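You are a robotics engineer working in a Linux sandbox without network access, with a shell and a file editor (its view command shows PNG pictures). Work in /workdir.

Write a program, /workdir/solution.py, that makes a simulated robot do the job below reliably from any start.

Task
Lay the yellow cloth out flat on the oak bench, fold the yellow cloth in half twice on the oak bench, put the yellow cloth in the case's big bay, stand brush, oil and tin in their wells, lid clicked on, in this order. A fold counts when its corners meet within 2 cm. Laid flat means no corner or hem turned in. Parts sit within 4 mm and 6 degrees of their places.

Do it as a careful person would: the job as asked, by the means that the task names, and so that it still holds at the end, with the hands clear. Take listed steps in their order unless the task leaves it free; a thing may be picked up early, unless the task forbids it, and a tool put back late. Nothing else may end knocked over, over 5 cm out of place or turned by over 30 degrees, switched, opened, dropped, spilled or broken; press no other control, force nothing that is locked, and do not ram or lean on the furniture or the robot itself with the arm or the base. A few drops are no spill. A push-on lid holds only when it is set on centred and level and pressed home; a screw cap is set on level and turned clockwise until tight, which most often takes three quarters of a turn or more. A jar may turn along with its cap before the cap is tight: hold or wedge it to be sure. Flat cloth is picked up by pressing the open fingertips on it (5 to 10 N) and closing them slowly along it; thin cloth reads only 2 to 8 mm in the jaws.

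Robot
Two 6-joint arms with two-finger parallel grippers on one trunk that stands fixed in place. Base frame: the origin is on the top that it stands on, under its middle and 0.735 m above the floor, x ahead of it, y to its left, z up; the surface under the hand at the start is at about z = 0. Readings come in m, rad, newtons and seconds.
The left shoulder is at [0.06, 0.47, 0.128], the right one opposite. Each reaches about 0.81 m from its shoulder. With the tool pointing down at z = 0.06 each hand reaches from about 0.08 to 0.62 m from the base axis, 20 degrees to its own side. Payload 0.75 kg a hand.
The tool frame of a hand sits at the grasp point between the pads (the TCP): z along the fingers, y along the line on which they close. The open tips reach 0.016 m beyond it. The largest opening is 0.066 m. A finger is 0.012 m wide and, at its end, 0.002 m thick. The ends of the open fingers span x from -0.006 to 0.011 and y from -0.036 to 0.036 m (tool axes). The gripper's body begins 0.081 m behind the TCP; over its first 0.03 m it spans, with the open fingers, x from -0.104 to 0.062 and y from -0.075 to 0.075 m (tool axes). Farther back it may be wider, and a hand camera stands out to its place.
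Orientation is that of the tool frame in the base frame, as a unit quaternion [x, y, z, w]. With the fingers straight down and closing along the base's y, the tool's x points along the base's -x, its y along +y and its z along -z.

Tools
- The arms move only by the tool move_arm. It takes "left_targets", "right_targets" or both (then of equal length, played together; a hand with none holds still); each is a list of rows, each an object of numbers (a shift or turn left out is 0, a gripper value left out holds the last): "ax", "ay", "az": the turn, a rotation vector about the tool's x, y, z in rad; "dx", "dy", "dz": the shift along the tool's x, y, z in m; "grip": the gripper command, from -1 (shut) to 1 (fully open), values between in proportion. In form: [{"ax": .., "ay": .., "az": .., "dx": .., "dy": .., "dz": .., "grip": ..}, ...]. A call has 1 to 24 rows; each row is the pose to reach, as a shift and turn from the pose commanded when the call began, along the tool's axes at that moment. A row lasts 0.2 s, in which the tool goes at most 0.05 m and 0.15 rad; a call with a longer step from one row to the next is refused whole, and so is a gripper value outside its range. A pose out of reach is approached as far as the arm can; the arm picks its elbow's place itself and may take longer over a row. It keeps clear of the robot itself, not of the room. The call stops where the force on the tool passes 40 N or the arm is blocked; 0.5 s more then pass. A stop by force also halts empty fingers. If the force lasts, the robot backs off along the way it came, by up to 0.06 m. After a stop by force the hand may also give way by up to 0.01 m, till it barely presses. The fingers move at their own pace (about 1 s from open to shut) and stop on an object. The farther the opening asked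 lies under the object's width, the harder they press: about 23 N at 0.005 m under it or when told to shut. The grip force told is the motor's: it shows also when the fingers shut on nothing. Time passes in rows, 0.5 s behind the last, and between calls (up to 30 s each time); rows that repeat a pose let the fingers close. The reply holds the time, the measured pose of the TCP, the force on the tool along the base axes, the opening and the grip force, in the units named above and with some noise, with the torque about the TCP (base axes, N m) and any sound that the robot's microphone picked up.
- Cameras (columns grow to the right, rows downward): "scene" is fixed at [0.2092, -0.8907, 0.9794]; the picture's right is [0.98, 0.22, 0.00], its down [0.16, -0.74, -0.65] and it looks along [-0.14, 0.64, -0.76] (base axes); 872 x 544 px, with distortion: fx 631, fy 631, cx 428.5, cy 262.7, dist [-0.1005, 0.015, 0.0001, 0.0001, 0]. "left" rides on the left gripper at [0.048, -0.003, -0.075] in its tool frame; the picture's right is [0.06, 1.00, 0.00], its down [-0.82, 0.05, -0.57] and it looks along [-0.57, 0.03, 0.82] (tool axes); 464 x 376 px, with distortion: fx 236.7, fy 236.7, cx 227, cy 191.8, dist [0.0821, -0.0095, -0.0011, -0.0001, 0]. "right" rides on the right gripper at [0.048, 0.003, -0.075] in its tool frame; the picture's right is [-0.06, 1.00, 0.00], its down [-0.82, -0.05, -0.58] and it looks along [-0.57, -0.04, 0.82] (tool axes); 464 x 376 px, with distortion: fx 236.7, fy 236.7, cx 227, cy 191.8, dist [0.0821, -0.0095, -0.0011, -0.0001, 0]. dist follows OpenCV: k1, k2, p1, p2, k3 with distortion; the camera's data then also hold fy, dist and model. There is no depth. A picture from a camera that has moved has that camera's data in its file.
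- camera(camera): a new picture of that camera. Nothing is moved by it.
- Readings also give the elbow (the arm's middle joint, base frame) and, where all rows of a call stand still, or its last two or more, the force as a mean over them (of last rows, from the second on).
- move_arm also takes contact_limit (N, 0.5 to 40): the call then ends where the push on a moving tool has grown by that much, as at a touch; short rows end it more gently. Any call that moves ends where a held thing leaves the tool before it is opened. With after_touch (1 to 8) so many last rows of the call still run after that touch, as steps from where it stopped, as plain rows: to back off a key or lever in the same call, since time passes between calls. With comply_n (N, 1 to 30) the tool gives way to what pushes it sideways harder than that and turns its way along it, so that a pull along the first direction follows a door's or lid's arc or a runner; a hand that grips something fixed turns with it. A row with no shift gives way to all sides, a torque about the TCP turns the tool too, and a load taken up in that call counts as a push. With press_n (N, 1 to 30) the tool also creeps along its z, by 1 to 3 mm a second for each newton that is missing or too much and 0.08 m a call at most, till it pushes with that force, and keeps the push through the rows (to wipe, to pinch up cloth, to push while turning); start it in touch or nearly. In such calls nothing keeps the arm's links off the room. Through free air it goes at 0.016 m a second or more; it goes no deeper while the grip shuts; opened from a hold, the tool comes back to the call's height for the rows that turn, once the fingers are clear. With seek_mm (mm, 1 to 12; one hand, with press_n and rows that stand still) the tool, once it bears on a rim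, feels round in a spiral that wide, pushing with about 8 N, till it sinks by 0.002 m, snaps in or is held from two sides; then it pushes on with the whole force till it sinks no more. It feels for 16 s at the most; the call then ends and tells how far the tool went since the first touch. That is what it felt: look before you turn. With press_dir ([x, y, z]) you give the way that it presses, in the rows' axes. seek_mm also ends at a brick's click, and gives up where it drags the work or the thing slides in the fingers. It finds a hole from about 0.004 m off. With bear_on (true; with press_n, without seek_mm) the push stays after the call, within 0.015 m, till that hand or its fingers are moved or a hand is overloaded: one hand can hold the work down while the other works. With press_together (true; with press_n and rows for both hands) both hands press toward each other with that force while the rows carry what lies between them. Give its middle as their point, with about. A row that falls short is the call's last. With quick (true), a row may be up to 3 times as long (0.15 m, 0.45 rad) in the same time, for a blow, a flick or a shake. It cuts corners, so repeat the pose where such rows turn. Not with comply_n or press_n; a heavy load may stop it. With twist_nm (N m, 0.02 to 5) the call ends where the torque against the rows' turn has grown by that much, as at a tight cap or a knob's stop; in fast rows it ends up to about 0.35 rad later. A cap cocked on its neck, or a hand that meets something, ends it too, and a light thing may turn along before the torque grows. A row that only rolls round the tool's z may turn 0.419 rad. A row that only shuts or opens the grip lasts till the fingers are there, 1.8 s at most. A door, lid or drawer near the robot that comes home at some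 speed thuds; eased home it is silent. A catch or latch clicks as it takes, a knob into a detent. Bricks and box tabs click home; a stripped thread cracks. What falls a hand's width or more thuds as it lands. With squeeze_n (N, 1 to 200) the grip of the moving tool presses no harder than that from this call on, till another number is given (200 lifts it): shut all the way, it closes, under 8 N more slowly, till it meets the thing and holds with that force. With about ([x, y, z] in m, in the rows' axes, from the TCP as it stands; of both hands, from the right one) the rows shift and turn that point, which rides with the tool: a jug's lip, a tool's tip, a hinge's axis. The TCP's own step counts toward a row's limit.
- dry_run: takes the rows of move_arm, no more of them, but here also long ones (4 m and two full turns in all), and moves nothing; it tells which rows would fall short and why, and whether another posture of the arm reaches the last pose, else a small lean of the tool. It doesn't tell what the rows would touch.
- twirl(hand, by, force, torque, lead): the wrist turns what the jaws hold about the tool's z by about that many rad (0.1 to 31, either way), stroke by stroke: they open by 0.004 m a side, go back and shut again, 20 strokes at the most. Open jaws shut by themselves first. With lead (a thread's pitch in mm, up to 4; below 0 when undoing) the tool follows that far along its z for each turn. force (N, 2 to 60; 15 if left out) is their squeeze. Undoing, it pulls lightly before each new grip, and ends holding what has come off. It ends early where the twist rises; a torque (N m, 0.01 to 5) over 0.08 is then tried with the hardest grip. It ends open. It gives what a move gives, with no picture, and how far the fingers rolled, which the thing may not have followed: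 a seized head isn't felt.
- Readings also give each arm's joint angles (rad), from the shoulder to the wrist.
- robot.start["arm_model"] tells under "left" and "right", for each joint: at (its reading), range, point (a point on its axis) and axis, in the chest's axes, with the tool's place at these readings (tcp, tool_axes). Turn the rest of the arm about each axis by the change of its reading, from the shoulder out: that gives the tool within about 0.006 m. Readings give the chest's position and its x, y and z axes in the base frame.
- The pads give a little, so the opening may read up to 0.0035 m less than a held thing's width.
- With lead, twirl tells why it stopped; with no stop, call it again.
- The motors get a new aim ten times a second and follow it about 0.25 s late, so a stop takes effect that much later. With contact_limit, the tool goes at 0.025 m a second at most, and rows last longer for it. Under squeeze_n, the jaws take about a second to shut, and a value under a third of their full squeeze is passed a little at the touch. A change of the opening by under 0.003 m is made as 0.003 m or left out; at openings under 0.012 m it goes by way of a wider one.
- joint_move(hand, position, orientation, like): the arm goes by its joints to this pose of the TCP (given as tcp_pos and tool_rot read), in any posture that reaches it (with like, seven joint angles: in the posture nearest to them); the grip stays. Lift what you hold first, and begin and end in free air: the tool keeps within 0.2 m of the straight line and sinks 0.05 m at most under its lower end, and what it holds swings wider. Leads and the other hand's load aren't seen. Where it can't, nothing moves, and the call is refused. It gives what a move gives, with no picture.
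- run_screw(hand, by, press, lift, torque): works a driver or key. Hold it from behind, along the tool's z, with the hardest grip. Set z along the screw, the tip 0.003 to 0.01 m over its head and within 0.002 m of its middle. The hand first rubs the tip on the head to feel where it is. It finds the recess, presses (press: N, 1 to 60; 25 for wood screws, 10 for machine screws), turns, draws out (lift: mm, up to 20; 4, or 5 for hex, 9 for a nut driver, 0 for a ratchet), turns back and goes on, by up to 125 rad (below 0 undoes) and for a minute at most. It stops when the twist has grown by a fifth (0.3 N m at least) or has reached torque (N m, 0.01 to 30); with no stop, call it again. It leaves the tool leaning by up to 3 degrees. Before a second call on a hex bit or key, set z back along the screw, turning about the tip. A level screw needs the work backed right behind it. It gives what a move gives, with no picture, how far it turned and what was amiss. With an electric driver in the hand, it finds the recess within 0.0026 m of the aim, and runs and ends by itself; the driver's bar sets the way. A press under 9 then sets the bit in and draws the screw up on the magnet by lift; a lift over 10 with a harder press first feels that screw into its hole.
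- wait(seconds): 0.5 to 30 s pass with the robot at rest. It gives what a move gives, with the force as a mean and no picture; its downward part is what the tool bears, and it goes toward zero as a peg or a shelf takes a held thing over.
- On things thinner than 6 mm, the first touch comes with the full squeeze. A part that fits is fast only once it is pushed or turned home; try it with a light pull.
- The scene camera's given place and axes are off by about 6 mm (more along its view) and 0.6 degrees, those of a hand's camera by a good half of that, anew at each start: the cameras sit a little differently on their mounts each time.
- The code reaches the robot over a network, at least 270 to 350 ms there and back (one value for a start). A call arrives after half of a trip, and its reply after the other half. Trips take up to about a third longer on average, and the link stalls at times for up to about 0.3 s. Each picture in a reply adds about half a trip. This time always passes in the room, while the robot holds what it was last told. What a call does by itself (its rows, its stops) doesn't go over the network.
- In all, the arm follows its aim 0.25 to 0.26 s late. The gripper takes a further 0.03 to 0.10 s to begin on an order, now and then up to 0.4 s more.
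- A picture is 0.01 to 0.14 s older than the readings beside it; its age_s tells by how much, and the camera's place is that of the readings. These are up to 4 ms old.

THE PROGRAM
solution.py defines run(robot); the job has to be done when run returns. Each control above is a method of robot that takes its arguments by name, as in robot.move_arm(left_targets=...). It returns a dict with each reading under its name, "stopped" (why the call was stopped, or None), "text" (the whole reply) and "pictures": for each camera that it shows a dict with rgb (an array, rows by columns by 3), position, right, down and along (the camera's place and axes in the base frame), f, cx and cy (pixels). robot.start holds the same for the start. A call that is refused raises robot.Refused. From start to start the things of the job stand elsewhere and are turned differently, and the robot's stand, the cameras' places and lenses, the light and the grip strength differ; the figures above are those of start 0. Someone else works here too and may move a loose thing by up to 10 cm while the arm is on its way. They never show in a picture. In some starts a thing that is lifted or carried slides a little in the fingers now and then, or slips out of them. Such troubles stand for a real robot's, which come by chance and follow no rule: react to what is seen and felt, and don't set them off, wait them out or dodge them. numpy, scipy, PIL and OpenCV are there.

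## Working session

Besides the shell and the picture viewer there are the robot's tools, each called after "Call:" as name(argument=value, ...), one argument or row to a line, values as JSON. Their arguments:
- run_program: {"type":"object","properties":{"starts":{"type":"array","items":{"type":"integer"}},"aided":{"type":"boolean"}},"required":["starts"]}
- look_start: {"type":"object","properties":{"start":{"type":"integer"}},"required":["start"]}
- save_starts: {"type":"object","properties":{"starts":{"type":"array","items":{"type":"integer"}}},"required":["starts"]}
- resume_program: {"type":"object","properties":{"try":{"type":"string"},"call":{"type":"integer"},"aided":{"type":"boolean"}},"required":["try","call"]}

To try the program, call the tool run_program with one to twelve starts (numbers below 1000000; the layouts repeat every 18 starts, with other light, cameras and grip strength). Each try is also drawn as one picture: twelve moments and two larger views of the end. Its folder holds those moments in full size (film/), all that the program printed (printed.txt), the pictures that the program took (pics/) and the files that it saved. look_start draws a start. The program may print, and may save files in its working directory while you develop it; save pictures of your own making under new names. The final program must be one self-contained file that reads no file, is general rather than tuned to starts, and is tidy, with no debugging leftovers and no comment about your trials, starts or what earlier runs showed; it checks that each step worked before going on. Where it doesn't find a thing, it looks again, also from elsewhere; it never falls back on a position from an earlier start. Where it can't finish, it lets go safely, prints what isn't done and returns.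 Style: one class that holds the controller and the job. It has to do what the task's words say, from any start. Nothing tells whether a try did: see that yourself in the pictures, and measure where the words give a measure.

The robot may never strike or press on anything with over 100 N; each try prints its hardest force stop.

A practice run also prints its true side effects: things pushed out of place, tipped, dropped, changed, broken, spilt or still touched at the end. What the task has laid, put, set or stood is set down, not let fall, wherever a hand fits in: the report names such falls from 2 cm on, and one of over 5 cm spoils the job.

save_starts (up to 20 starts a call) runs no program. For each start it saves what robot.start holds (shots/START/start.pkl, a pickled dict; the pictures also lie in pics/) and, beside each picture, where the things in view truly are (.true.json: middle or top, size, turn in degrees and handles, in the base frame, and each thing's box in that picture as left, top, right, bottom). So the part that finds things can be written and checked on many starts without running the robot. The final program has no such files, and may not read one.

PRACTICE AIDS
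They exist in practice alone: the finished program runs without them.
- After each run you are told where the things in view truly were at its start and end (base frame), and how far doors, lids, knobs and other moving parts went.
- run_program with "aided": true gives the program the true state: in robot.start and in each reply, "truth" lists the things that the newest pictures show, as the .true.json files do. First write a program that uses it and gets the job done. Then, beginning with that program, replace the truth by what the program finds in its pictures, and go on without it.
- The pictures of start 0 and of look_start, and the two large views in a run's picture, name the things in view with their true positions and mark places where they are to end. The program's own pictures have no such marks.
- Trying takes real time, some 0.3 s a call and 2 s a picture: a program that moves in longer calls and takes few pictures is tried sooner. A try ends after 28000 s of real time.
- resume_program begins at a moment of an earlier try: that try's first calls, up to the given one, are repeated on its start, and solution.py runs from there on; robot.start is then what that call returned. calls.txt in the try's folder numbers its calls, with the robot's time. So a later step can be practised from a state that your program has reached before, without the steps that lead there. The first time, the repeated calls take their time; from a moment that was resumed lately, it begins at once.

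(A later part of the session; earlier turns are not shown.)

```bash
cd /workdir; cat dev/parts/20_calib.py dev/parts/30_cloth_see.py
```

```text
    # ------------------------------------------------------------------ pictures

    def look(self, camera):
        """A new view: the picture, its colours against those of the bench, and the camera's true pose."""
        picture = self.call("camera", camera=camera)["pictures"][camera]
        return self.make_view(camera, picture)

    def make_view(self, camera, picture):
        axes = np.column_stack([picture["right"], picture["down"], picture["along"]])
        view = SimpleNamespace(
            camera=camera, rgb=np.asarray(picture["rgb"]), dist=np.array(picture.get("dist", np.zeros(5)), float),
            lens=np.array([[picture["f"], 0, picture["cx"]], [0, picture.get("fy", picture["f"]), picture["cy"]],
                           [0, 0, 1]], float),
            given=(np.array(picture["position"], float), turn(turn_of(axes))))
        if camera in HANDS:
            offset, mount = self.arms[camera].mount
            rotation = view.given[1] @ mount.T
            view.angles = self.inverse(camera, view.given[0] - rotation @ offset, rotation)
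            view.opening = self.opening(camera)
        self.locate(view, self.errors[camera])
        self.colour(view)
        return view

    def locate(self, view, errors):
        """Set a view's camera pose for these calibration errors."""
        if view.camera in HANDS:
            offset, mount = self.arms[view.camera].mount
            view.tool = position, rotation = self.true_tool(view.camera, view.angles, errors)
            view.pos = position + rotation @ (offset + errors[12:15])
            view.rot = rotation @ turn(errors[9:12]) @ mount
        else:
            view.pos, view.rot = view.given[0] + errors[3:], turn(errors[:3]) @ view.given[1]

    def colour(self, view):
        """Add maps of brightness, redness and yellowness relative to the bench's wood, and of the robot."""
        smooth = cv2.GaussianBlur(view.rgb.astype(np.float32), (0, 0), 0.7)
        red, green, blue = np.moveaxis(np.log(smooth + 6), -1, 0)
        fingers = self.finger_mask(view) if view.camera in HANDS else np.zeros(red.shape, np.uint8)
        bench = project(view, grid((0.0, 0.55), (-0.5, 0.55), 0.005, 0.0).reshape(-1, 3))
        bench = bench[in_picture(view, bench) & (sample(fingers, bench) == 0)]
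        tones = np.c_[sample(red - green, bench), sample(green - blue, bench), sample(green, bench)]
        if view.camera not in self.wood:
            self.wood[view.camera] = np.median(tones[(tones[:, 0] > 0.15) & (tones[:, 1] < 0.75)], axis=0)
        wood = self.wood[view.camera].copy()
        tones = tones[(np.abs(tones[:, :2] - wood[:2]) < [0.08, 0.12]).all(1)]
        if len(tones) > 50:
            wood[2] = np.median(tones[:, 2])
        view.light = smooth[..., 1] / np.exp(wood[2])
        view.redness, view.yellowness = red - green - wood[0], green - blue - wood[1]
        view.case_red = ((view.redness - view.yellowness > 0.3) & (view.redness > 0.06)).astype(np.uint8)
        grey = (view.light < 0.75) & (view.redness < -0.1) & (view.yellowness < -0.12)
        view.robot = cv2.dilate(cv2.morphologyEx(grey.astype(np.uint8), cv2.MORPH_OPEN, disc(1)), disc(2)) | fingers

    def finger_mask(self, view):
        """The part of a hand camera's picture that its own fingers cover."""
        mask = np.zeros(view.rgb.shape[:2], np.uint8)
        position, rotation = view.tool
        for side in (-1, 1):
            outline = np.array([[0.008, 0.045, -0.022], [0.008, 0.0255, -0.005], [0.008, 0.002, 0.016],
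                                [0.008, 0, 0.016], [-0.0019, 0, 0.016], [-0.0079, 0, -0.02], [-0.0135, 0, -0.054],
                                [-0.0135, 0.03, -0.054], [0.0, 0.06, -0.04]])
            outline[:, 1] = side * (outline[:, 1] + view.opening / 2)
            points = np.vstack([np.linspace(a, b, 4) for a, b in zip(outline, outline[1:])])
            cv2.fillPoly(mask, [np.round(project(view, position + points @ rotation.T)).astype(np.int32)], 1)
        return cv2.dilate(mask, disc(3))

    # ------------------------------------------------------------------ calibration

    def from_case(self, points, case=None):
        """Base-frame position of points given in the case's frame."""
        x, y, yaw = self.case if case is None else case
        return np.asarray(points) @ about_z(yaw).T + [x, y, 0.0]

    def case_edges(self, view):
        """Borders of the case's red parts as this view sees them, in the case's frame."""
        eye = (view.pos - at(self.case, 0.0)) @ about_z(self.case[2])
        long, wide = CASE_HALF
        inner_long, inner_wide = long - CASE_WALL, wide - CASE_WALL
        edges = []
        for side in (1, -1):
            z = 0.0 if side * eye[0] > long else CASE_RIM
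            edges.append(edge_line([side * long, -0.1, z], [side * long, 0.1, z], [side, 0, 0], 20))
            z = 0.0 if side * eye[1] > wide else CASE_RIM
            edges.append(edge_line([-0.145, side * wide, z], [0.145, side * wide, z], [0, side, 0], 28))
            z = (CASE_FLOOR if side > 0 else CASE_BLOCK) if side * eye[0] < inner_long else CASE_RIM
            edges.append(edge_line([side * inner_long, -0.085, z], [side * inner_long, 0.085, z], [-side, 0, 0], 16))
            for start, end, floor, count in ((-0.03, 0.13, CASE_FLOOR, 16), (-0.14, -0.08, CASE_BLOCK, 6)):
                z = floor if side * eye[1] < inner_wide else CASE_RIM
                edges.append(edge_line([start, side * inner_wide, z], [end, side * inner_wide, z], [0, -side, 0], count))
        edges += [edge_ring(np.array([x, y, CASE_BLOCK]), radius, 24) for x, y, radius in WELLS.values()]
        return np.concatenate(edges, axis=1)

    def sight_case(self, view, reach):
        """Match the case's edges in a view."""
        def gate(spots, across):
            clear = sample(view.robot, spots) < 0.3
            if reach > 4:
                inside = np.maximum.reduce([sample(view.case_red, spots - k * across) for k in (2, 4, 7)])
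                return clear & (inside > 0.5) & (sample(view.case_red, spots + 3 * across) < 0.5)
            return clear

        local = self.case_edges(view)
        edges = local @ about_z(self.case[2]).T
        edges[0] = self.from_case(local[0])
        found, pixels, normals = find_edges(view, edges, view.light, reach, 0.05, gate)
        return SimpleNamespace(view=view, thing="case", points=local[0][found], pixels=pixels[found],
                               normals=normals[found])

    def sight_fingers(self, view, reach):
        """Match the outline of the open fingertips, which ties the camera to the gripper."""
        edges = []
        for side in (-1, 1):
            y = side * view.opening / 2
            edges += [edge_line([0.006, y, 0.016], [0.0001, y, 0.016], [0, -side, 0], 6),
                      edge_line([-0.0025, y, 0.0124], [-0.0079, y, -0.02], [0, -side, 0], 10),
                      edge_line([0.008, y + side * 0.0055, 0.01285], [0.008, y + side * 0.0255, -0.005], [0, 0, 1], 8)]
        local = np.concatenate(edges, axis=1)
        position, rotation = view.tool
        edges = local @ rotation.T
        edges[0] += position
        found, pixels, normals = find_edges(view, edges, np.minimum(view.light, 1.0), reach, 0.08)
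        return SimpleNamespace(view=view, thing="fingers", points=local[0][found], pixels=pixels[found],
                               normals=normals[found])

    def misfit(self, sighting, case, places):
        """Pixel distances between the edges found in a sighting and those of the model."""
        if sighting.thing == "case":
            points = self.from_case(sighting.points, case)
        elif sighting.thing == "fingers":
            points = sighting.view.tool[0] + sighting.points @ sighting.view.tool[1].T
        else:
            points = sighting.points + at(places[sighting.thing], 0.0)
        return ((project(sighting.view, points) - sighting.pixels) * sighting.normals).sum(1)

    def adjust(self, sightings, tolerance=1.0, rounds=8):
        """Fit the errors of arms and cameras, and the places of the things seen, to these sightings."""
        cameras = [camera for camera in self.errors if any(s.view.camera == camera for s in sightings)]
        things = [thing for thing in self.places if any(s.thing == thing for s in sightings)]
        start = [self.case] + [self.errors[camera] for camera in cameras] + [self.places[thing] for thing in things]
        spread = np.concatenate([[0.05, 0.05, 0.2]] + [ARM_SPREAD if c in HANDS else SCENE_SPREAD for c in cameras]
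                                + [[0.05, 0.05]] * len(things))
        expected = np.concatenate([self.case] + [0 * self.errors[c] for c in cameras] + [self.places[t] for t in things])
        cuts = np.cumsum([len(part) for part in start])[:-1]

        def unpack(values):
            case, *rest = np.split(values, cuts)
            return case, dict(zip(cameras, rest)), dict(zip(things, rest[len(cameras):]))

        def residuals(values):
            case, errors, places = unpack(values)
            parts = [2.0 * (values - expected) / spread]
            for sighting in sightings:
                self.locate(sighting.view, errors[sighting.view.camera])
                off = self.misfit(sighting, case, places) / tolerance
                parts.append(np.sign(off) * np.sqrt(np.log1p(off**2)))
            return np.concatenate(parts)

        values = least_squares(residuals, np.concatenate(start), x_scale=spread, max_nfev=rounds).x
        self.case, errors, places = unpack(values)
        self.errors.update(errors)
        self.places.update(places)
        for sighting in sightings:
            self.locate(sighting.view, self.errors[sighting.view.camera])

    def match_case(self, view, reaches):
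        """Find the case's edges in a view whose pose is still rough, by a fit of that camera alone."""
        guess = (view.pos, view.rot)
        best = None
        tilts = [(0, 0)] + [(a, b) for a in (-0.07, 0, 0.07) for b in (-0.07, 0, 0.07) if (a or b) and reaches[0] > 20]
        for tilt in tilts:
            change = np.r_[guess[1] @ [*tilt, 0.0], np.zeros(3)]

            def residuals(values, sighting=None, weight=1.0):
                view.pos, view.rot = guess[0] + values[3:], turn(values[:3]) @ guess[1]
                if sighting:
                    return np.r_[self.misfit(sighting, self.case, None), weight * values / np.repeat([0.06, 0.02], 3)]

            for reach in reaches:
                residuals(change)
                sighting = self.sight_case(view, reach)
                fit = least_squares(residuals, change, loss="cauchy", f_scale=max(0.5, reach / 6), x_scale=0.01,
                                    args=(sighting, reach / 4), max_nfev=12)
                change = fit.x
            good = np.abs(fit.fun[:-6]) < 1.2
            if best is None or good.sum() > len(best.points):
                best = sighting
                best.points, best.pixels, best.normals = sighting.points[good], sighting.pixels[good], sighting.normals[good]
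        view.pos, view.rot = guess
        return best

    def spot_case(self, view):
        """Rough pose of the case from the red that a view shows, or None."""
        step = 0.004
        points = grid((-0.3, 0.8), (-0.75, 0.8), step, CASE_BLOCK)
        pixels = project(view, points)
        red = sample(view.case_red, pixels)
        seen = in_picture(view, pixels) & (sample(view.robot, pixels) < 0.5)
        evidence = (seen * (red - 0.15)).astype(np.float32)
        offsets = grid((-0.22, 0.221), (-0.22, 0.221), step, 0.0)
        best = (0.0, None)
        for yaw in np.radians(np.arange(0, 360, 4)):
            local = offsets @ about_z(yaw)
            border = np.max(np.abs(local[..., :2]) - CASE_HALF, axis=-1)
            pattern = np.where(np.abs(border + 0.002) < 0.009, 1.0, np.where(border < 0.03, -0.3, 0.0))
            for x, y, radius in WELLS.values():
                pattern[norm(local[..., :2] - [x, y]) < radius] = 1.0
            scores = cv2.matchTemplate(evidence, pattern.astype(np.float32), cv2.TM_CCORR)
            ix, iy = np.unravel_index(scores.argmax(), scores.shape)
            if scores[ix, iy] > best[0]:
                best = (scores[ix, iy], np.r_[points[ix, iy, :2] + 0.22, wrap(yaw)])
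        return best[1] if best[0] > 250 else None

    def aim(self, hand, tip, target, yaw):
        """Aim a hand's camera from `tip` at `target`, as near to this yaw as the joints allow."""
        tip = np.asarray(tip, float)
        for shift in (0.0, 0.3, -0.3, 0.6, -0.6):
            rotation = hand_viewing(tip, target, yaw + shift)
            if self.slack(hand, tip, rotation) > 0.05:
                return not self.travel(hand, tip, rotation, OPEN, height=0.1)
        return False

    def calibrate_on(self, hand, stations):
        """Look at the case from these (tip, target, yaw) and refit the calibration after each view."""
        used = 0
        for tip, target, yaw in stations:
            if not self.aim(hand, tip, target, yaw):
                continue
            self.call("wait", seconds=0.5)
            view = self.look(hand)
            if not used:
                for reach in (14, 8, 3):
                    fingers = self.sight_fingers(view, reach)
                    self.adjust([fingers], tolerance=reach / 3)
                self.sightings.append(fingers)
                self.colour(view)
            sighting = self.match_case(view, (30, 15, 8, 4, 3) if used < 2 else (15, 8, 4, 3))
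            if len(sighting.points) > 60:
                used += 1
                self.sightings += [sighting, self.sight_fingers(view, 3)]
                self.adjust(self.sightings, tolerance=6.0, rounds=4)
                self.adjust(self.sightings, rounds=5)
        if used < 3:
            raise Unfinished(f"the {hand} arm could not be calibrated on the case")

    def calibrate(self):
        for hand in HANDS:
            self.sync(hand)
        self.park(*HANDS)
        view = self.look("scene")
        self.case = self.spot_case(view)
        if self.case is None:
            raise Unfinished("the case was not found")
        self.sightings.append(self.match_case(view, (12, 8, 4, 3)))
        self.adjust(self.sightings, tolerance=4.0)
        self.adjust(self.sightings)
        yaw = self.case[2]
        spot = self.from_case
        self.calibrate_on("right", [(spot([0.0, 0, 0.23]), spot([-0.02, 0, 0]), yaw),
                                    (spot([-0.11, 0, 0.10]), spot([-0.10, 0, 0]), yaw),
                                    (spot([-0.09, -0.02, 0.12]), spot([-0.09, 0.01, 0]), yaw + 1.5),
                                    (spot([0.14, 0.0, 0.18]), spot([0.02, 0, 0]), yaw + 2.6),
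                                    (spot([0.14, 0.15, 0.2]), spot([0.12, 0.12, 0]), yaw - 1.9),
                                    (spot([-0.05, 0.22, 0.16]), spot([-0.04, 0.18, 0]), yaw - 1.3)])
        self.park("right")
        self.calibrate_on("left", [(spot([0.0, 0.2, 0.2]), spot([0.0, 0.0, 0]), yaw - 1.57),
                                   (spot([-0.07, 0.18, 0.11]), spot([-0.04, 0.04, 0]), yaw - 0.9),
                                   (spot([0.14, 0.27, 0.16]), spot([0.0, 0.02, 0]), yaw - 2.3),
                                   (spot([0.05, 0.4, 0.25]), spot([0.02, 0.15, 0]), yaw - 1.4),
                                   (spot([-0.05, 0.44, 0.15]), spot([-0.02, 0.25, 0]), yaw - 1.4)])

    def park(self, *hands):
        """Take hands to their own ends of the bench, out of the other's way and of the scene camera's."""
        for hand in hands:
            yaw = -0.3 * (hand == "right")
            tip = at(self.arms[hand].shoulder[:2] + 0.36 * along(yaw), 0.22)
            if norm(self.pose(hand)[0] - tip) > 0.02:
                self.travel(hand, tip, hand_down(yaw))

    # ------------------------------------------------------------------ seeing the cloth

    def map_cloth(self, views, z=0.003):
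        """The cloth's outline from above, as these views show it, or None."""
        points = grid(*MAP_RANGE, 0.001, z)
        total, weights, close = (np.zeros(points.shape[:2], np.float32) for _ in range(3))
        for view in views:
            pixels = project(view, points)
            rays = view.pos - points
            steep = rays[..., 2] / norm(rays)
            seen = in_picture(view, pixels) & (sample(view.robot, pixels) < 0.5) & (rays @ view.rot[:, 2] < 0)
            weight = seen * steep**8 / rays[..., 2] ** 3
            total += weight * sample(view.yellowness - view.redness, pixels)
            weights += weight
            if view.camera in HANDS:
                close = np.maximum(close, seen * steep)
        yellow = total / (weights + 1e-9)
        count, labels = cv2.connectedComponents(cv2.morphologyEx((yellow > 0.34).astype(np.uint8), cv2.MORPH_OPEN, disc(1)))
        strong = np.bincount(labels[yellow > 0.55], minlength=count)
        strong[0] = 0
        if strong.max() < 3000:
            return None
        parts = np.isin(labels, np.flatnonzero((strong > 150) & (strong > 0.4 * np.bincount(labels.ravel()))))
        joined = cv2.morphologyEx((parts | (labels == strong.argmax())).astype(np.uint8), cv2.MORPH_CLOSE, disc(3))
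        border = max(cv2.findContours(joined, cv2.RETR_EXTERNAL, cv2.CHAIN_APPROX_NONE)[0], key=cv2.contourArea)
        mask = cv2.fillPoly(np.zeros_like(joined), [border], 1)
        outline = resample(gaussian_filter1d(map_points(border[:, 0, ::-1]), 1.2, axis=0, mode="wrap"))
        area = cross(outline, np.roll(outline, -1, 0)).sum() / 2
        rim = cv2.morphologyEx(mask, cv2.MORPH_GRADIENT, disc(8))
        return SimpleNamespace(outline=outline if area > 0 else outline[::-1], area=abs(area), mask=mask, views=views,
                               middle=map_points(np.argwhere(mask).mean(0)), unseen=rim & (close < 0.8))

    def look_down(self, hand, spot, height):
        """A view of a spot from above it; the other hand makes room."""
        tip = at(spot, height)
        toward = heading(spot - self.arms[hand].shoulder[:2])
        choices = [(tip - at(back * along(toward), 0.0), toward + shift) for back in np.arange(0.0, 0.25, 0.03)
                   for shift in (0.0, 0.8, -0.8)]
        poses = [(point, hand_viewing(point, at(spot, 0.0), yaw)) for point, yaw in choices]
        pose = next((pose for pose in poses if self.slack(hand, *pose) > 0.05 and room_gap(*pose) > 0.01), None)
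        if pose is None:
            return None
        self.make_room(other(hand), pose)
        self.travel(hand, *pose, OPEN)
        return self.look(hand)

    def make_room(self, hand, pose):
        """Park this hand if it is near a pose that the other one is to take."""
        if hands_gap(self.pose(hand), pose) < 0.12 or norm(self.pose(hand)[0][:2] - pose[0][:2]) < 0.3:
            self.park(hand)

    def survey_cloth(self, spot=None, z=0.003):
        """Map the cloth, looking down on it until all of its outline is seen."""
        views = [self.look("scene")]
        cloth = self.map_cloth(views, z)
        spots = [cloth.middle] if spot is None and cloth else [] if spot is None else [spot]
        spots += [CLOTH_SPOT + [0.0, y] for y in (0.0, 0.2, -0.2)]
        for _ in range(6):
            hand = "left" if spots[0][1] > -0.03 else "right"
            view = self.look_down(hand, spots.pop(0), 0.27)
            views += [view] if view else []
            cloth = self.map_cloth(views, z)
            if cloth:
                count, _, stats, middles = cv2.connectedComponentsWithStats(cloth.unseen)
                if count == 1 or stats[1:, 4].max() < 150:
                    break
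                spots = [map_points(middles[1 + stats[1:, 4].argmax(), ::-1])]
            elif not spots:
                break
        if cloth is None:
            raise Unfinished("the cloth was not found")
        return cloth

    def cloth_tips(self, cloth):
        """Tips of the outline: place, way inward, and how much each looks like a true corner."""
        outline = cloth.outline
        fine, middle, coarse = (tip_angles(outline, reach) for reach in (7, 15, 30))
        blend = fine + middle + 0.5 * coarse
        tips = []
        for k in np.flatnonzero((blend == minimum_filter1d(blend, 41, mode="wrap")) & (middle < 2.6)):
            ahead, behind = (unit(outline[(k + step) % len(outline)] - outline[k]) for step in (28, -28))
            inward = heading(ahead) + coarse[k] / 2
            score = -2.0 * max(0, fine[k] - 1.8) - 1.5 * max(0, middle[k] - 1.75) - max(0, abs(coarse[k] - 1.55) - 0.25)
            tips.append(SimpleNamespace(point=outline[k], inward=wrap(inward), score=score,
                                        angles=(fine[k], middle[k], coarse[k])))
        return tips

    def fit_box(self, cloth):
        """The outline as a four-sided figure: its corners, and how far the outline strays from it."""
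        outline = cloth.outline
        corners = cv2.boxPoints(cv2.minAreaRect((outline * 1000).astype(np.float32))).astype(float) / 1000
        if cross(corners[1] - corners[0], corners[2] - corners[1]) < 0:
            corners = corners[::-1]
        marks = [int(norm(outline - corner).argmin()) for corner in corners]
        lines, bulge = [], 0.0
        for start, end in zip(marks, np.roll(marks, -1)):
            side = np.roll(outline, -start, 0)[:(end - start) % len(outline)]
            if len(side) < 40:
                return None
            line = cv2.fitLine(side[12:-12].astype(np.float32), cv2.DIST_L1, 0, 1e-4, 1e-4).ravel().astype(float)
            lines.append((line[2:], line[:2]))
            bulge = max(bulge, np.abs(cross(line[:2], side[12:-12] - line[2:])).max())
        corners = np.array([p + d * cross(q - p, e) / (cross(d, e) + 1e-9)
                            for (p, d), (q, e) in zip(lines, lines[-1:] + lines[:-1])])
        return SimpleNamespace(corners=corners, tips=outline[marks], bulge=bulge,
                               sides=norm(np.roll(corners, -1, 0) - corners),
                               blunt=np.array([norm(outline - corner).min() for corner in corners]))
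```

```bash
cd /workdir; cat dev/parts/40_cloth_do.py dev/parts/45_fold.py dev/parts/90_work.py
```

```text
    # ------------------------------------------------------------------ handling the cloth

    def press_way(self, hand):
        """The way to press, in the rows' axes, so that the soft arm pushes straight down."""
        arm = self.arms[hand]
        outward = unit(self.pose(hand)[0][:2] - arm.shoulder[:2])
        return (arm.command[1].T @ unit(at(-0.3 * outward, -1.0))).tolist()

    def holds_cloth(self, hand):
        return 0.0005 < self.opening(hand) < 0.02

    def plan_bite(self, hand, point, inward, sense, layers=1, avoid=None, opening=0.042, outside=0.01):
        """A pinch at a point of the cloth's outline: one finger beside the cloth, the other on it; or None.

        The hand tilts about its closing line where it must, and about the other so that both fingers bear.
        """
        waist = heading(point - self.arms[hand].shoulder[:2])
        yaw = waist + wrap(inward + sense * np.pi / 2 - waist)
        spot, grip = (point + (share * opening - outside) * along(inward) for share in (0.5, 1.0))
        roll = (layers - 1) * LAYER / opening * along(inward)
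        for tilt in (0.0, 0.15, -0.15, 0.3, -0.3, 0.45, -0.45):
            rotation = hand_down(yaw, tilt * along(yaw) + roll)
            poses = [(at(xy, z), rotation) for xy, z in ((spot, 0.0), (spot, 0.05), (grip, 0.0))]
            if self.clear_of_things(*poses[0], opening) and all(
                    self.slack(hand, *pose) > 0.05 and room_gap(*pose) > 0.012
                    and (avoid is None or hands_gap(pose, avoid) > 0.015) for pose in poses):
                return SimpleNamespace(spot=spot, grip=grip, inward=inward, yaw=yaw, rotation=rotation, opening=opening,
                                       tilt=abs(tilt), layers=layers)
        return None

    def clear_of_things(self, tip, rotation, opening):
        """Whether the fingers keep off the case."""
        local = (finger_points(tip, rotation, opening) - at(self.case, 0.0)) @ about_z(self.case[2])
        return not ((np.abs(local[:, :2]) < np.add(CASE_HALF, 0.006)).all(1) & (local[:, 2] < CASE_RIM + 0.008)).any()

    def pinch(self, hand, bite):
        """Press the open fingertips on the cloth, close them toward the inner one and lift a little."""
        spot, rotation, opening = bite.spot, bite.rotation, bite.opening
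        over = (at(spot, 0.07), rotation)
        if hands_gap(self.pose(other(hand)), over) < 0.12:
            aside = over[0] + at(0.1 * unit(spot - self.pose(other(hand))[0][:2]), 0.02)
            if self.slack(hand, aside, rotation) > 0 and room_gap(aside, rotation) > 0:
                self.travel(hand, aside, rotation, opening, height=0.1)
        if (self.travel(hand, at(spot, 0.04), rotation, opening, height=0.09)
                or self.go(hand, (at(spot, 0.006 + LAYER * bite.layers), rotation), step=0.008)):
            return False
        position, axes = self.arms[hand].command
        shares = np.r_[np.zeros(4), np.linspace(0, 1, int(opening / 0.007) + 1), 1.0]
        self.send({hand: [(position + share * at(bite.grip - spot, 0.0), axes, (1 - share) * opening) for share in shares]},
                  press_n=8, press_dir=self.press_way(hand))
        self.go(hand, *[(at(bite.grip, 0.02), rotation)] * 2)
        return self.holds_cloth(hand)

    def take(self, bites):
        """Pinch with the left hand and then with the right; if either misses, both let go."""
        self.make_room("right", (at(bites["left"].spot, 0.05), bites["left"].rotation))
        for count, hand in enumerate(HANDS, 1):
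            if not self.pinch(hand, bites[hand]):
                self.let_go(*HANDS[:count])
                return False
            if hand == "left":
                self.go(hand, bites[hand].waiting)
        return True

    def hang(self, bites, middle, span, yaws):
        """Lift the pinched cloth until it hangs from both hands, side by side over `middle`."""
        left, right = (bites[hand].grip for hand in HANDS)
        start, angle = (left + right) / 2, heading(left - right)
        self.move_pair(*[self.pair(start + share * (middle - start), norm(left - right) + share * (span - norm(left - right)), z,
                                   {hand: bites[hand].yaw + share * (yaws[hand] - bites[hand].yaw) for hand in HANDS},
                                   angle + share * wrap(np.pi / 2 - angle))
                         for share, z in ((0.0, 0.05), (0.1, 0.13), (0.35, 0.22), (0.7, 0.3), (1.0, 0.34))], step=0.03)

    def let_go(self, *hands, opening=0.03, rise=0.09):
        """Open the jaws where they are and draw the hands back."""
        self.set_jaws(hands, [opening] * 2)
        poses = {hand: self.pose(hand) for hand in hands}
        self.move({hand: [(tip - 0.03 * rotation[:, 2], rotation), (tip - 0.03 * rotation[:, 2] + rise * UP, rotation)]
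                   for hand, (tip, rotation) in poses.items()}, step=0.025)

    def pair(self, middle, span, z, yaws, angle=np.pi / 2, lean=(0.0, 0.0)):
        """Poses of both hands, `span` apart with the left one toward `angle`, leaning apart as far as needed."""
        for apart in np.arange(0.0, 0.75, 0.1):
            poses = {}
            for hand, side in zip(HANDS, (1, -1)):
                tip = at(middle + side * span / 2 * along(angle), z)
                poses[hand] = (tip, self.upright(hand, tip, yaws[hand], lean - side * apart * along(angle)))
            if hands_gap(*poses.values()) > 0.03:
                break
        return poses

    def move_pair(self, *pairs, **options):
        return self.move({hand: [pair[hand] for pair in pairs] for hand in HANDS}, **options)

    def pinch_rotation(self, hand, spot, yaw, avoid=None):
        """Fingers at this yaw, tilted only about their closing line so that both touch; None if there is no room."""
        for tilt in (0.0, 0.15, -0.15, 0.3, -0.3, 0.45, -0.45):
            rotation = hand_down(yaw, tilt * along(yaw))
            poses = [(at(spot, z), rotation) for z in (0.0, 0.05)]
            if all(self.slack(hand, *pose) > 0.05 and room_gap(*pose) > 0.012
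                   and (avoid is None or hands_gap(pose, avoid) > 0.015) for pose in poses):
                return rotation
        return None

    def plan_spread(self, tips, middle):
        """How the hands take these two tips (left, right) and lay the cloth by them, or None."""
        spots = {hand: tip.point + 0.011 * along(tip.inward) for hand, tip in zip(HANDS, tips)}
        across = spots["left"] - spots["right"]
        side = np.sign(cross(middle - spots["right"], across))
        plans = []
        for senses in product((1, -1), repeat=2):
            first, last = {}, {}
            for hand, tip, sense, sign in zip(HANDS, tips, senses, (1, -1)):
                waist = heading(spots[hand] - self.arms[hand].shoulder[:2])
                first[hand] = waist + wrap(tip.inward + sense * np.pi / 2 - waist)
                swing = wrap(np.pi / 2 - heading(across))
                last[hand] = first[hand] + swing + np.clip(wrap(heading([side, -sign]) - tip.inward - swing), -0.9, 0.9)
            roll = max(abs(last[hand] + sign) for hand, sign in zip(HANDS, (1, -1)))
            rotations = {"left": self.pinch_rotation("left", spots["left"], first["left"])}
            if roll > 2.45 or rotations["left"] is None:
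                continue
            for away in (0.0, 0.3, 0.6):
                tip = at(spots["left"], 0.025)
                waiting = (tip, self.upright("left", tip, first["left"], -away * unit(across)))
                rotations["right"] = self.pinch_rotation("right", spots["right"], first["right"], waiting)
                if rotations["right"] is not None:
                    lean = sum(norm(rotation[:2, 2]) for rotation in rotations.values())
                    plans.append(SimpleNamespace(spots=spots, rotations=rotations, waiting=waiting, first=first, last=last,
                                                 side=side, tips=tips, cost=lean + 0.3 * away + 0.1 * roll))
        return min(plans, key=lambda plan: plan.cost, default=None)

    def choose_spread(self, cloth, tried):
        """The best two tips to spread the cloth by: like corners, far apart, on one side of it, not tried before."""
        rated = []
        for tips in combinations(self.cloth_tips(cloth), 2):
            tips = sorted(tips, key=lambda tip: -tip.point[1])
            across = tips[0].point - tips[1].point
            offsets = cross(unit(across), cloth.outline - tips[1].point)
            beyond = min(offsets.max(), -offsets.min())
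            again = sum(norm(tip.point - point) < 0.05 for tip in tips for point in tried)
            if norm(across) > 0.12:
                rated.append((tips[0].score + tips[1].score - 12 * beyond - 0.5 * again
                              - 5 * max(0, 0.26 - norm(across)) - 30 * max(0, norm(across) - 0.33), tips))
        plans = []
        for rating, tips in sorted(rated, key=lambda entry: -entry[0])[:8]:
            for order in (tips, tips[::-1]):
                plan = self.plan_spread(order, cloth.middle) if order[0].point[1] > order[1].point[1] - 0.08 else None
                if plan:
                    plans.append((rating - plan.cost, plan))
        return max(plans, key=lambda entry: entry[0], default=(0, None))[1]

    def stretch(self, middle, span, z, yaws):
        """Draw the hands apart until the cloth between them is taut; returns their distance."""
        log = []
        while span < 0.42:
            span += 0.015
            self.move_pair(self.pair(middle, span, z, yaws), step=0.004, free=False)
            true = norm(self.pose("left")[0] - self.pose("right")[0])
            pull = (self.reading["right_force"][1] - self.reading["left_force"][1]) / 2
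            log.append((span, true, pull))
            self.note("stretch", np.round(log[-1], 4), self.opening("left"), self.opening("right"))
            if len(log) > 1 and (span - true) - min(a - b for a, b, _ in log) > 0.02:
                break
        return true - 0.005

    def spread(self, plan):
        """Take two tips, lift the cloth, stretch it and lay it down while drawing it along the bench."""
        for hand, tip in zip(HANDS, plan.tips):
            rotation = plan.rotations[hand]
            self.make_room(other(hand), (at(plan.spots[hand], 0.05), rotation)) if hand == "left" else None
            if not (self.pinch(hand, plan.spots[hand], rotation, 0.042)
                    or self.pinch(hand, plan.spots[hand] + 0.015 * along(tip.inward), rotation, 0.058)):
                self.let_go(*HANDS[:HANDS.index(hand) + 1])
                return False
            if hand == "left":
                self.go(hand, plan.waiting)
        across = plan.spots["left"] - plan.spots["right"]
        start, span = (plan.spots["left"] + plan.spots["right"]) / 2, norm(across)
        pairs = [self.pair(start + share * (CLOTH_SPOT - start), span, z,
                           {hand: plan.first[hand] + share * (plan.last[hand] - plan.first[hand]) for hand in HANDS},
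                           heading(across) + share * wrap(np.pi / 2 - heading(across)))
                 for share, z in ((0.0, 0.05), (0.2, 0.13), (0.5, 0.2), (0.75, 0.26), (1.0, 0.3))]
        self.move_pair(*pairs)
        span = self.stretch(CLOTH_SPOT, span, 0.3, plan.last)
        self.note("span", span)

        def stage(ahead, z):
            return self.pair(CLOTH_SPOT + [plan.side * ahead, 0.0], span, z, plan.last)

        self.move_pair(stage(0.1, 0.38), stage(0.19, 0.38))
        self.move_pair(stage(0.15, 0.3), stage(0.02, 0.16), stage(-0.11, 0.04), stage(-0.15, 0.015), stage(-0.17, 0.011),
                       step=0.025)
        held = all(self.holds_cloth(hand) for hand in HANDS)
        self.released = [self.pose(hand)[0][:2] for hand in HANDS]
        self.let_go(*HANDS)
        return held

    # ------------------------------------------------------------------ folding

    def plan_edge(self, ends, layers):
        """How the hands take the two corners (left, right) of an edge that has the cloth on its left, or None."""
        across = heading(ends[0] - ends[1])
        bites, waiting = {}, None
        for hand, corner, side in zip(HANDS, ends, (1, -1)):
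            options = [self.plan_bite(hand, corner, across + np.pi / 2 + side * (np.pi / 4 + shift), side, layers, waiting)
                       for shift in (0.0, 0.25, 0.5)]
            bite = bites[hand] = min(filter(None, options), key=lambda bite: bite.tilt, default=None)
            if bite is None:
                return None
            tip = at(bite.grip, 0.025)
            waiting = bite.waiting = (tip, self.upright(hand, tip, bite.yaw, -0.8 * (layers > 1) * along(across)))
        return bites

    def corners_ahead(self, line, z):
        """The two corners (left, right) of the cloth that lies on the bench beyond x = `line`, or None."""
        cloth = self.map_cloth([self.look(hand) for hand in HANDS], z)
        outline = cloth.outline[cloth.outline[:, 0] > line] if cloth else []
        if len(outline) < 100:
            return None
        return np.array([outline[(outline @ [1.0, side]).argmax()] for side in (1, -1)])

    def fold(self, bites, width, layers, front, y):
        """Hang the cloth from an edge, lay its lower half down backwards and its upper half forwards onto it."""
        if not self.take(bites):
            return False
        inset = (0.014, 0.011)
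        span = width - 2 * inset[1]
        yaws = {"left": -np.pi / 4, "right": np.pi / 4}
        self.hang(bites, np.array([front + 0.1, y]), span, yaws)

        def stage(x, z):
            return self.pair(np.array([front + x, y]), span, z, yaws)

        self.call("wait", seconds=1.0)
        self.C('hang')
        looking = {hand: side * (1.35 if layers == 1 else 0.8) for hand, side in zip(HANDS, (-1, 1))}
        self.move_pair(stage(0.06, 0.3), stage(-0.03, 0.225), stage(-0.12, 0.16),
                       self.pair(np.array([front - 0.18, y]), span, 0.115, looking, lean=np.array([0.3, 0.0])), step=0.02)
        self.call("wait", seconds=0.5)
        corners = self.corners_ahead(front - 0.08, LAYER * layers)
        self.C('half'); self.note('corners', corners.ravel())
        angle = heading(corners[0] - corners[1])
        forward = along(angle - np.pi / 2)
        target, start = corners.mean(0) - inset[0] * forward, np.array([front - 0.18, y])
        turned = {hand: yaw + angle - np.pi / 2 for hand, yaw in yaws.items()}
        way = [self.pair(start + share * (target - start), span, z, turned, np.pi / 2 + min(1, 2 * share) * (angle - np.pi / 2))
               for share, z in ((0.3, 0.125), (0.55, 0.105), (0.8, 0.06), (0.95, 0.03))]
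        self.move_pair(*way, step=0.02)
        self.move_pair(self.pair(target, span, 0.009 + LAYER * layers, turned, angle), step=0.01)
        self.C('down')
        self.let_go(*HANDS)
        return True


def run(robot):
    Job(robot).work()
```

```bash
cd /workdir; cat dev/hooks.py dev/exp2.py; cat runs/029_start14/solution.py; cat dev/build.py dev/t10.py dev/show.py dev/zoom.py
```

```text
import sys,time,pickle,copy,traceback,os; sys.path.insert(0,'/workdir/dev')
from job import *
import job as J
np.set_printoptions(precision=4, suppress=True, linewidth=170)
class Dev(Job):
    """logging wrapper: log.txt, log.pkl (views), checkpoints ck_<call>.pkl"""
    def __init__(s,robot,resume=None):
        if resume:
            s.__dict__.update(pickle.load(open(resume,'rb'))); s.robot=robot
            if 'left_tcp_pos' in robot.start: s.reading=robot.start
        else:
            s.n=0; s.truth=robot.start.get('truth'); s.start0=robot.start; Job.__init__(s,robot)
        s.views=[]; s.t0=time.time(); s.f=open('log.txt','w',buffering=1); s.tag=''
    def say(s,*a): print(f"[{s.n} t={s.reading['clock']:.0f} rt={time.time()-s.t0:.0f}]",*a,file=s.f)
    def note(s,*a): s.say(*a)
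    def call(s,control,**k):
        s.n+=1; r=Job.call(s,control,**k)
        if r.get('truth'): s.truth=r['truth']
        if control!='camera':
            ex=[l[:150] for l in r['text'].split('\n') if not l.startswith(('left_','right_','chest','clock','left joints','right joints'))]
            if ex: s.say('   !',ex)
        return r
    def thing(s,name):
        for t in s.truth or []:
            if t['name'].endswith(name): return t
    def look(s,camera):
        v=Job.look(s,camera); cl=s.thing('cloth')
        e={k:x for k,x in v.__dict__.items() if k in('camera','dist','lens','given','angles','opening','pos','rot','tool')}
        e.update(png=cv2.imencode('.png',v.rgb)[1],tag=s.tag or sys._getframe(1).f_code.co_name,truth=s.truth,n=s.n); s.views.append(e)
        s.say(f'  pic {len(s.views)-1} {camera} {e["tag"]}',(cl['own_corners'],cl['lies_open']) if cl else ''); s.tag=''
        return v
    def pic(s,camera,tag=''): s.tag=tag or '-'; return s.look(camera)
    def st(s,h,tag=''):
        r=s.reading; p=s.pose(h)[0]; s.say(tag,h,p,'off',((p-s.arms[h].goal[0])*1e3).round(1),'F',r[h+'_force'],'open',r[h+'_opening'],r[h+'_grip_force'])
    def cal(s):
        """cached calibration"""
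        import hashlib
        key=hashlib.md5(np.round(s.start0['pictures']['scene']['position'],4).tobytes()+np.round(s.start0['left_tcp_pos'],2).tobytes()).hexdigest()[:8]
        f=f'/workdir/cache/{key}.pkl'
        if os.path.exists(f):
            s.__dict__.update(pickle.load(open(f,'rb')))
            for h in HANDS: s.sync(h)
            s.park(*HANDS)
        else:
            s.calibrate()
            s.say([(x.view.camera[0],len(x.points),round(float(np.sqrt(np.mean(s.misfit(x,s.case,None)**2))),1)) for x in s.sightings if x.thing=='case'])
            for x in s.sightings:
                for k in ('rgb','light','redness','yellowness','case_red','robot'): x.view.__dict__.pop(k,None)
            pickle.dump({k:getattr(s,k) for k in ('errors','case','wood','sightings')},open(f,'wb'))
            s.park(*HANDS)
        s.say('case',s.case); [s.say(k,(v*1e3).round(0)) for k,v in s.errors.items()]
    def state(s):
        d={k:v for k,v in s.__dict__.items() if k not in('robot','views','f','t0')}
        return d
    def ck(s,tag=''):
        pickle.dump(s.state(),open(f'ck_{s.n}.pkl','wb')); s.say('CHECKPOINT',tag,s.n)
    def finish(s):
        d=s.state(); d['sightings']=[]
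        pickle.dump(dict(views=s.views,state=d),open('log.pkl','wb')); s.say('END')
def launch(cls,robot,resume=None):
    s=cls(robot,resume)
    try: s.work()
    except Exception: traceback.print_exc(file=s.f); print(traceback.format_exc()[-600:])
    finally: s.finish()
class Off(Job):
    """offline replay of logged views"""
    def __init__(s,run):
        L=pickle.load(open(f'/workdir/runs/{run}/log.pkl','rb')); s.__dict__.update(L['state']); s.L=L['views']
    def note(s,*a): print(*a)
    def view(s,i,relocate=True):
        e=s.L[i]; v=SimpleNamespace(**e); v.rgb=cv2.imdecode(e['png'],1)
        if relocate: s.locate(v,s.errors[v.camera])
        s.colour(v); return v
    def thing(s,name,i=None):
        for e in (s.L if i is None else [s.L[i]]):
            for t in e['truth'] or []:
                if t['name'].endswith(name): return t
from exp import *
import re
def here(): return int(re.search(r'start(\d+)',os.getcwd()).group(1)) if 'start' in os.getcwd() else -1
class F(Dev):
    C=Base.C; T=Base.T
    def scoop(s,h,spot,R,opening,slide,floor=0.0,press=8,end=0.0):
        s.travel(h,at(spot,floor+0.03),R,opening,height=0.09)
        s.go(h,(at(spot,floor+0.008),R),step=0.007); s.st(h,'down')
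        cl=np.linspace(opening,end,int(opening/0.007)+1)[1:]; p,r=s.arms[h].command
        rows=[(p,r,opening)]*5+[(p+at(slide,0)*(1-o/opening),r,o) for o in cl]+[(p+at(slide,0),r,end)]
        s.send({h:rows},press_n=press,press_dir=s.press_way(h)); 
        t=s.pose(h)[0]; s.say('closed',h,'moved',((t[:2]-spot)*1e3).round(),'want',(slide*1e3).round(),'z',t[2],s.opening(h),s.reading[h+'_grip_force'])
        s.go(h,*[(at(t,floor+0.018),R)]*2)
        return t[:2]
    def yaw_for(s,h,spot,inward,sense):
        w=heading(spot-s.arms[h].shoulder[:2]); return w+wrap(inward+sense*np.pi/2-w)
def runno(): return int(re.search(r'runs/(\d+)_',os.getcwd()).group(1)) if 'runs' in os.getcwd() else -1
CK={2:105,4:110,14:89,13:137}
class G(F):
    def pinch(s,h,b):
        r=Dev.pinch(s,h,b); s.say('pinch',h,b.spot,'yaw',round(b.yaw,2),'tilt',b.tilt,r,s.opening(h),'corner dist',(norm(s.T()-s.pose(h)[0])*1e3).round()); return r
    def gaps(s,tag):
        T=s.T(); s.C(tag); s.say('GAPS',tag,[(i,j,int(norm(T[i]-T[j])*1e3)) for i,j in combinations(range(4),2) if norm(T[i]-T[j])<0.15])
    def box(s,spot,z):
        i0=len(s.views); cl=s.survey_cloth(spot,z); b=s.fit_box(cl); s.say('area',cl.area,b and (b.sides,b.bulge,b.blunt)); s.maps.append(dict(views=range(i0,len(s.views)),tips=None,truth=s.T())); return cl,b
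import sys; sys.path.insert(0,'/workdir/dev')
from exp2 import *
class Exp(G):
    def work(s):
        s.maps=[]; c=s.C()
        if here()<0: s.case=np.array([.24,-.29,0]); c=np.array([[.47,.18],[.47,-.12],[.17,-.12],[.17,.18]]); Exp.corners_ahead=lambda s,l,z:np.array([[l+.08,.1],[l+.08,-.05]])
        mid=c.mean(0)
        ends=[c[np.argmax((c-mid)@[1,sg])] for sg in (1,-1)]
        s.fold(s.plan_edge(ends,1),0.30,1,0.32,0.06); s.gaps('fold1')
        cl,b=s.box(np.array([0.24,0.05]),0.005); s.ck('fold1')
        ends=[b.tips[np.argmax(b.tips@d)] for d in ([1,-1],[-1,-1])]
        if here()<0: ends=[np.array([.32,-.1]),np.array([.165,-.1])]
        s.fold(s.plan_edge(ends,2),0.155,2,0.37,0.0); s.gaps('fold2')
        cl,b=s.box(np.array([0.3,0.0]),0.008); s.ck('fold2')
        ends=[b.tips[np.argmax(b.tips@d)] for d in ([1,1],[1,-1])]; m=(ends[0]+ends[1])/2; p=cl.outline[norm(cl.outline-m).argmin()]
        bite=s.plan_bite('right',p,heading(ends[0]-ends[1])+np.pi/2,-1,4,opening=0.05); s.park('left')
        if s.pinch('right',bite):
            P=lambda x,y,z:(np.array([x,y,z]),s.upright('right',np.array([x,y,z]),np.pi/2))
            s.go('right',(at(bite.grip-[.03,0],.1),bite.rotation),P(.24,-.05,.22),P(.21,-.29,.22),step=0.025); s.call('wait',seconds=1.0); s.gaps('hang'); s.pic('scene')
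            s.go('right',P(.21,-.29,.16),P(.27,-.29,.09),P(.33,-.29,.035),P(.345,-.29,.02),step=0.015); s.let_go('right'); s.gaps('bay')
            s.look_down('right',np.array([.287,-.29]),0.2)
def run(robot): launch(Exp,robot,f'/workdir/runs/014_start{here()}/ck_{CK[here()]}.pkl' if here()>=0 else None)
import glob
open('/workdir/dev/job.py','w').write(''.join(open(f).read() for f in sorted(glob.glob('/workdir/dev/parts/*.py'))))
import sys; sys.path.insert(0,'/workdir/dev'); sys.path.insert(0,'/workdir')
from fake import *
import solution
os.chdir('/workdir/tmp')
solution.Exp.calibrate_on=lambda s,h,L:[s.aim(h,*x) for x in L]
solution.Exp.cal=solution.Exp.calibrate
solution.Exp.ck=lambda s,t='':0
solution.run(Fake(int(sys.argv[1]) if len(sys.argv)>1 else 7))
print(open('log.txt').read()[-150:])
import sys; sys.path.insert(0,'/workdir/dev')
from hooks import *
from mont import mont
import glob
def findrun(r):
    return r if '_' in r else os.path.basename(sorted(glob.glob('/workdir/runs/*_start'+r))[-1])
if __name__=='__main__':
    ims=[]
    for run in sys.argv[1].split(','):
        run=findrun(run); o=Off(run)
        idx=eval(sys.argv[2]) if sys.argv[2]!='all' else range(len(o.L))
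        for i in idx:
            if i>=len(o.L) or i<-len(o.L): continue
            v=o.view(i); im=v.rgb[...,::-1].copy(); cl=o.thing('cloth',i)
            if cl:
                for k,(u,w) in enumerate(project(v,cl['own_corners'])):
                    if abs(u)<2000 and abs(w)<2000: cv2.circle(im,(int(u),int(w)),3,(255,0,0),1); cv2.putText(im,str(k),(int(u)+4,int(w)-4),0,.4,(255,0,0),1)
            if v.camera=='scene':
                u,w=project(v,[0.28,0.03,0.06]); k=v.lens[0,0]/norm(v.pos-[.28,0,0])*.42; W=int(2*k); H=int(W*376/464)
                u=int(np.clip(u-W/2,0,im.shape[1]-W)); w=int(np.clip(w-H/2,0,im.shape[0]-H)); im=im[w:w+H,u:u+W]
            ims.append((im,f"{run.split('start')[1]}:{i%len(o.L)} {v.camera} {v.tag}"))
    cv2.imwrite('/workdir/tmp/a.png',mont(ims,int(sys.argv[3]) if len(sys.argv)>3 else 4,int(sys.argv[4]) if len(sys.argv)>4 else 400))
import sys; sys.path.insert(0,'/workdir/dev')
from hooks import *
from mont import mont
from show import findrun
ims=[]
for a in sys.argv[1:]:
    run,i,k=a.split(':'); o=Off(findrun(run)); v=o.view(int(i)); c=np.array(o.thing('cloth',int(i))['own_corners'][int(k)])
    u,w=project(v,c); r=int(max(30,v.lens[0,0]*0.06/norm(v.pos-c))); im=cv2.getRectSubPix(v.rgb[...,::-1].copy(),(2*r,int(2*r*376/464)),(u,w))
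    im=cv2.resize(im,(464,376),interpolation=cv2.INTER_CUBIC); cv2.circle(im,(232,188),3,(255,0,0),1); ims.append((im,f'{a} z={c[2]}'))
cv2.imwrite('/workdir/tmp/a.png',mont(ims,min(4,len(ims)),400))
```

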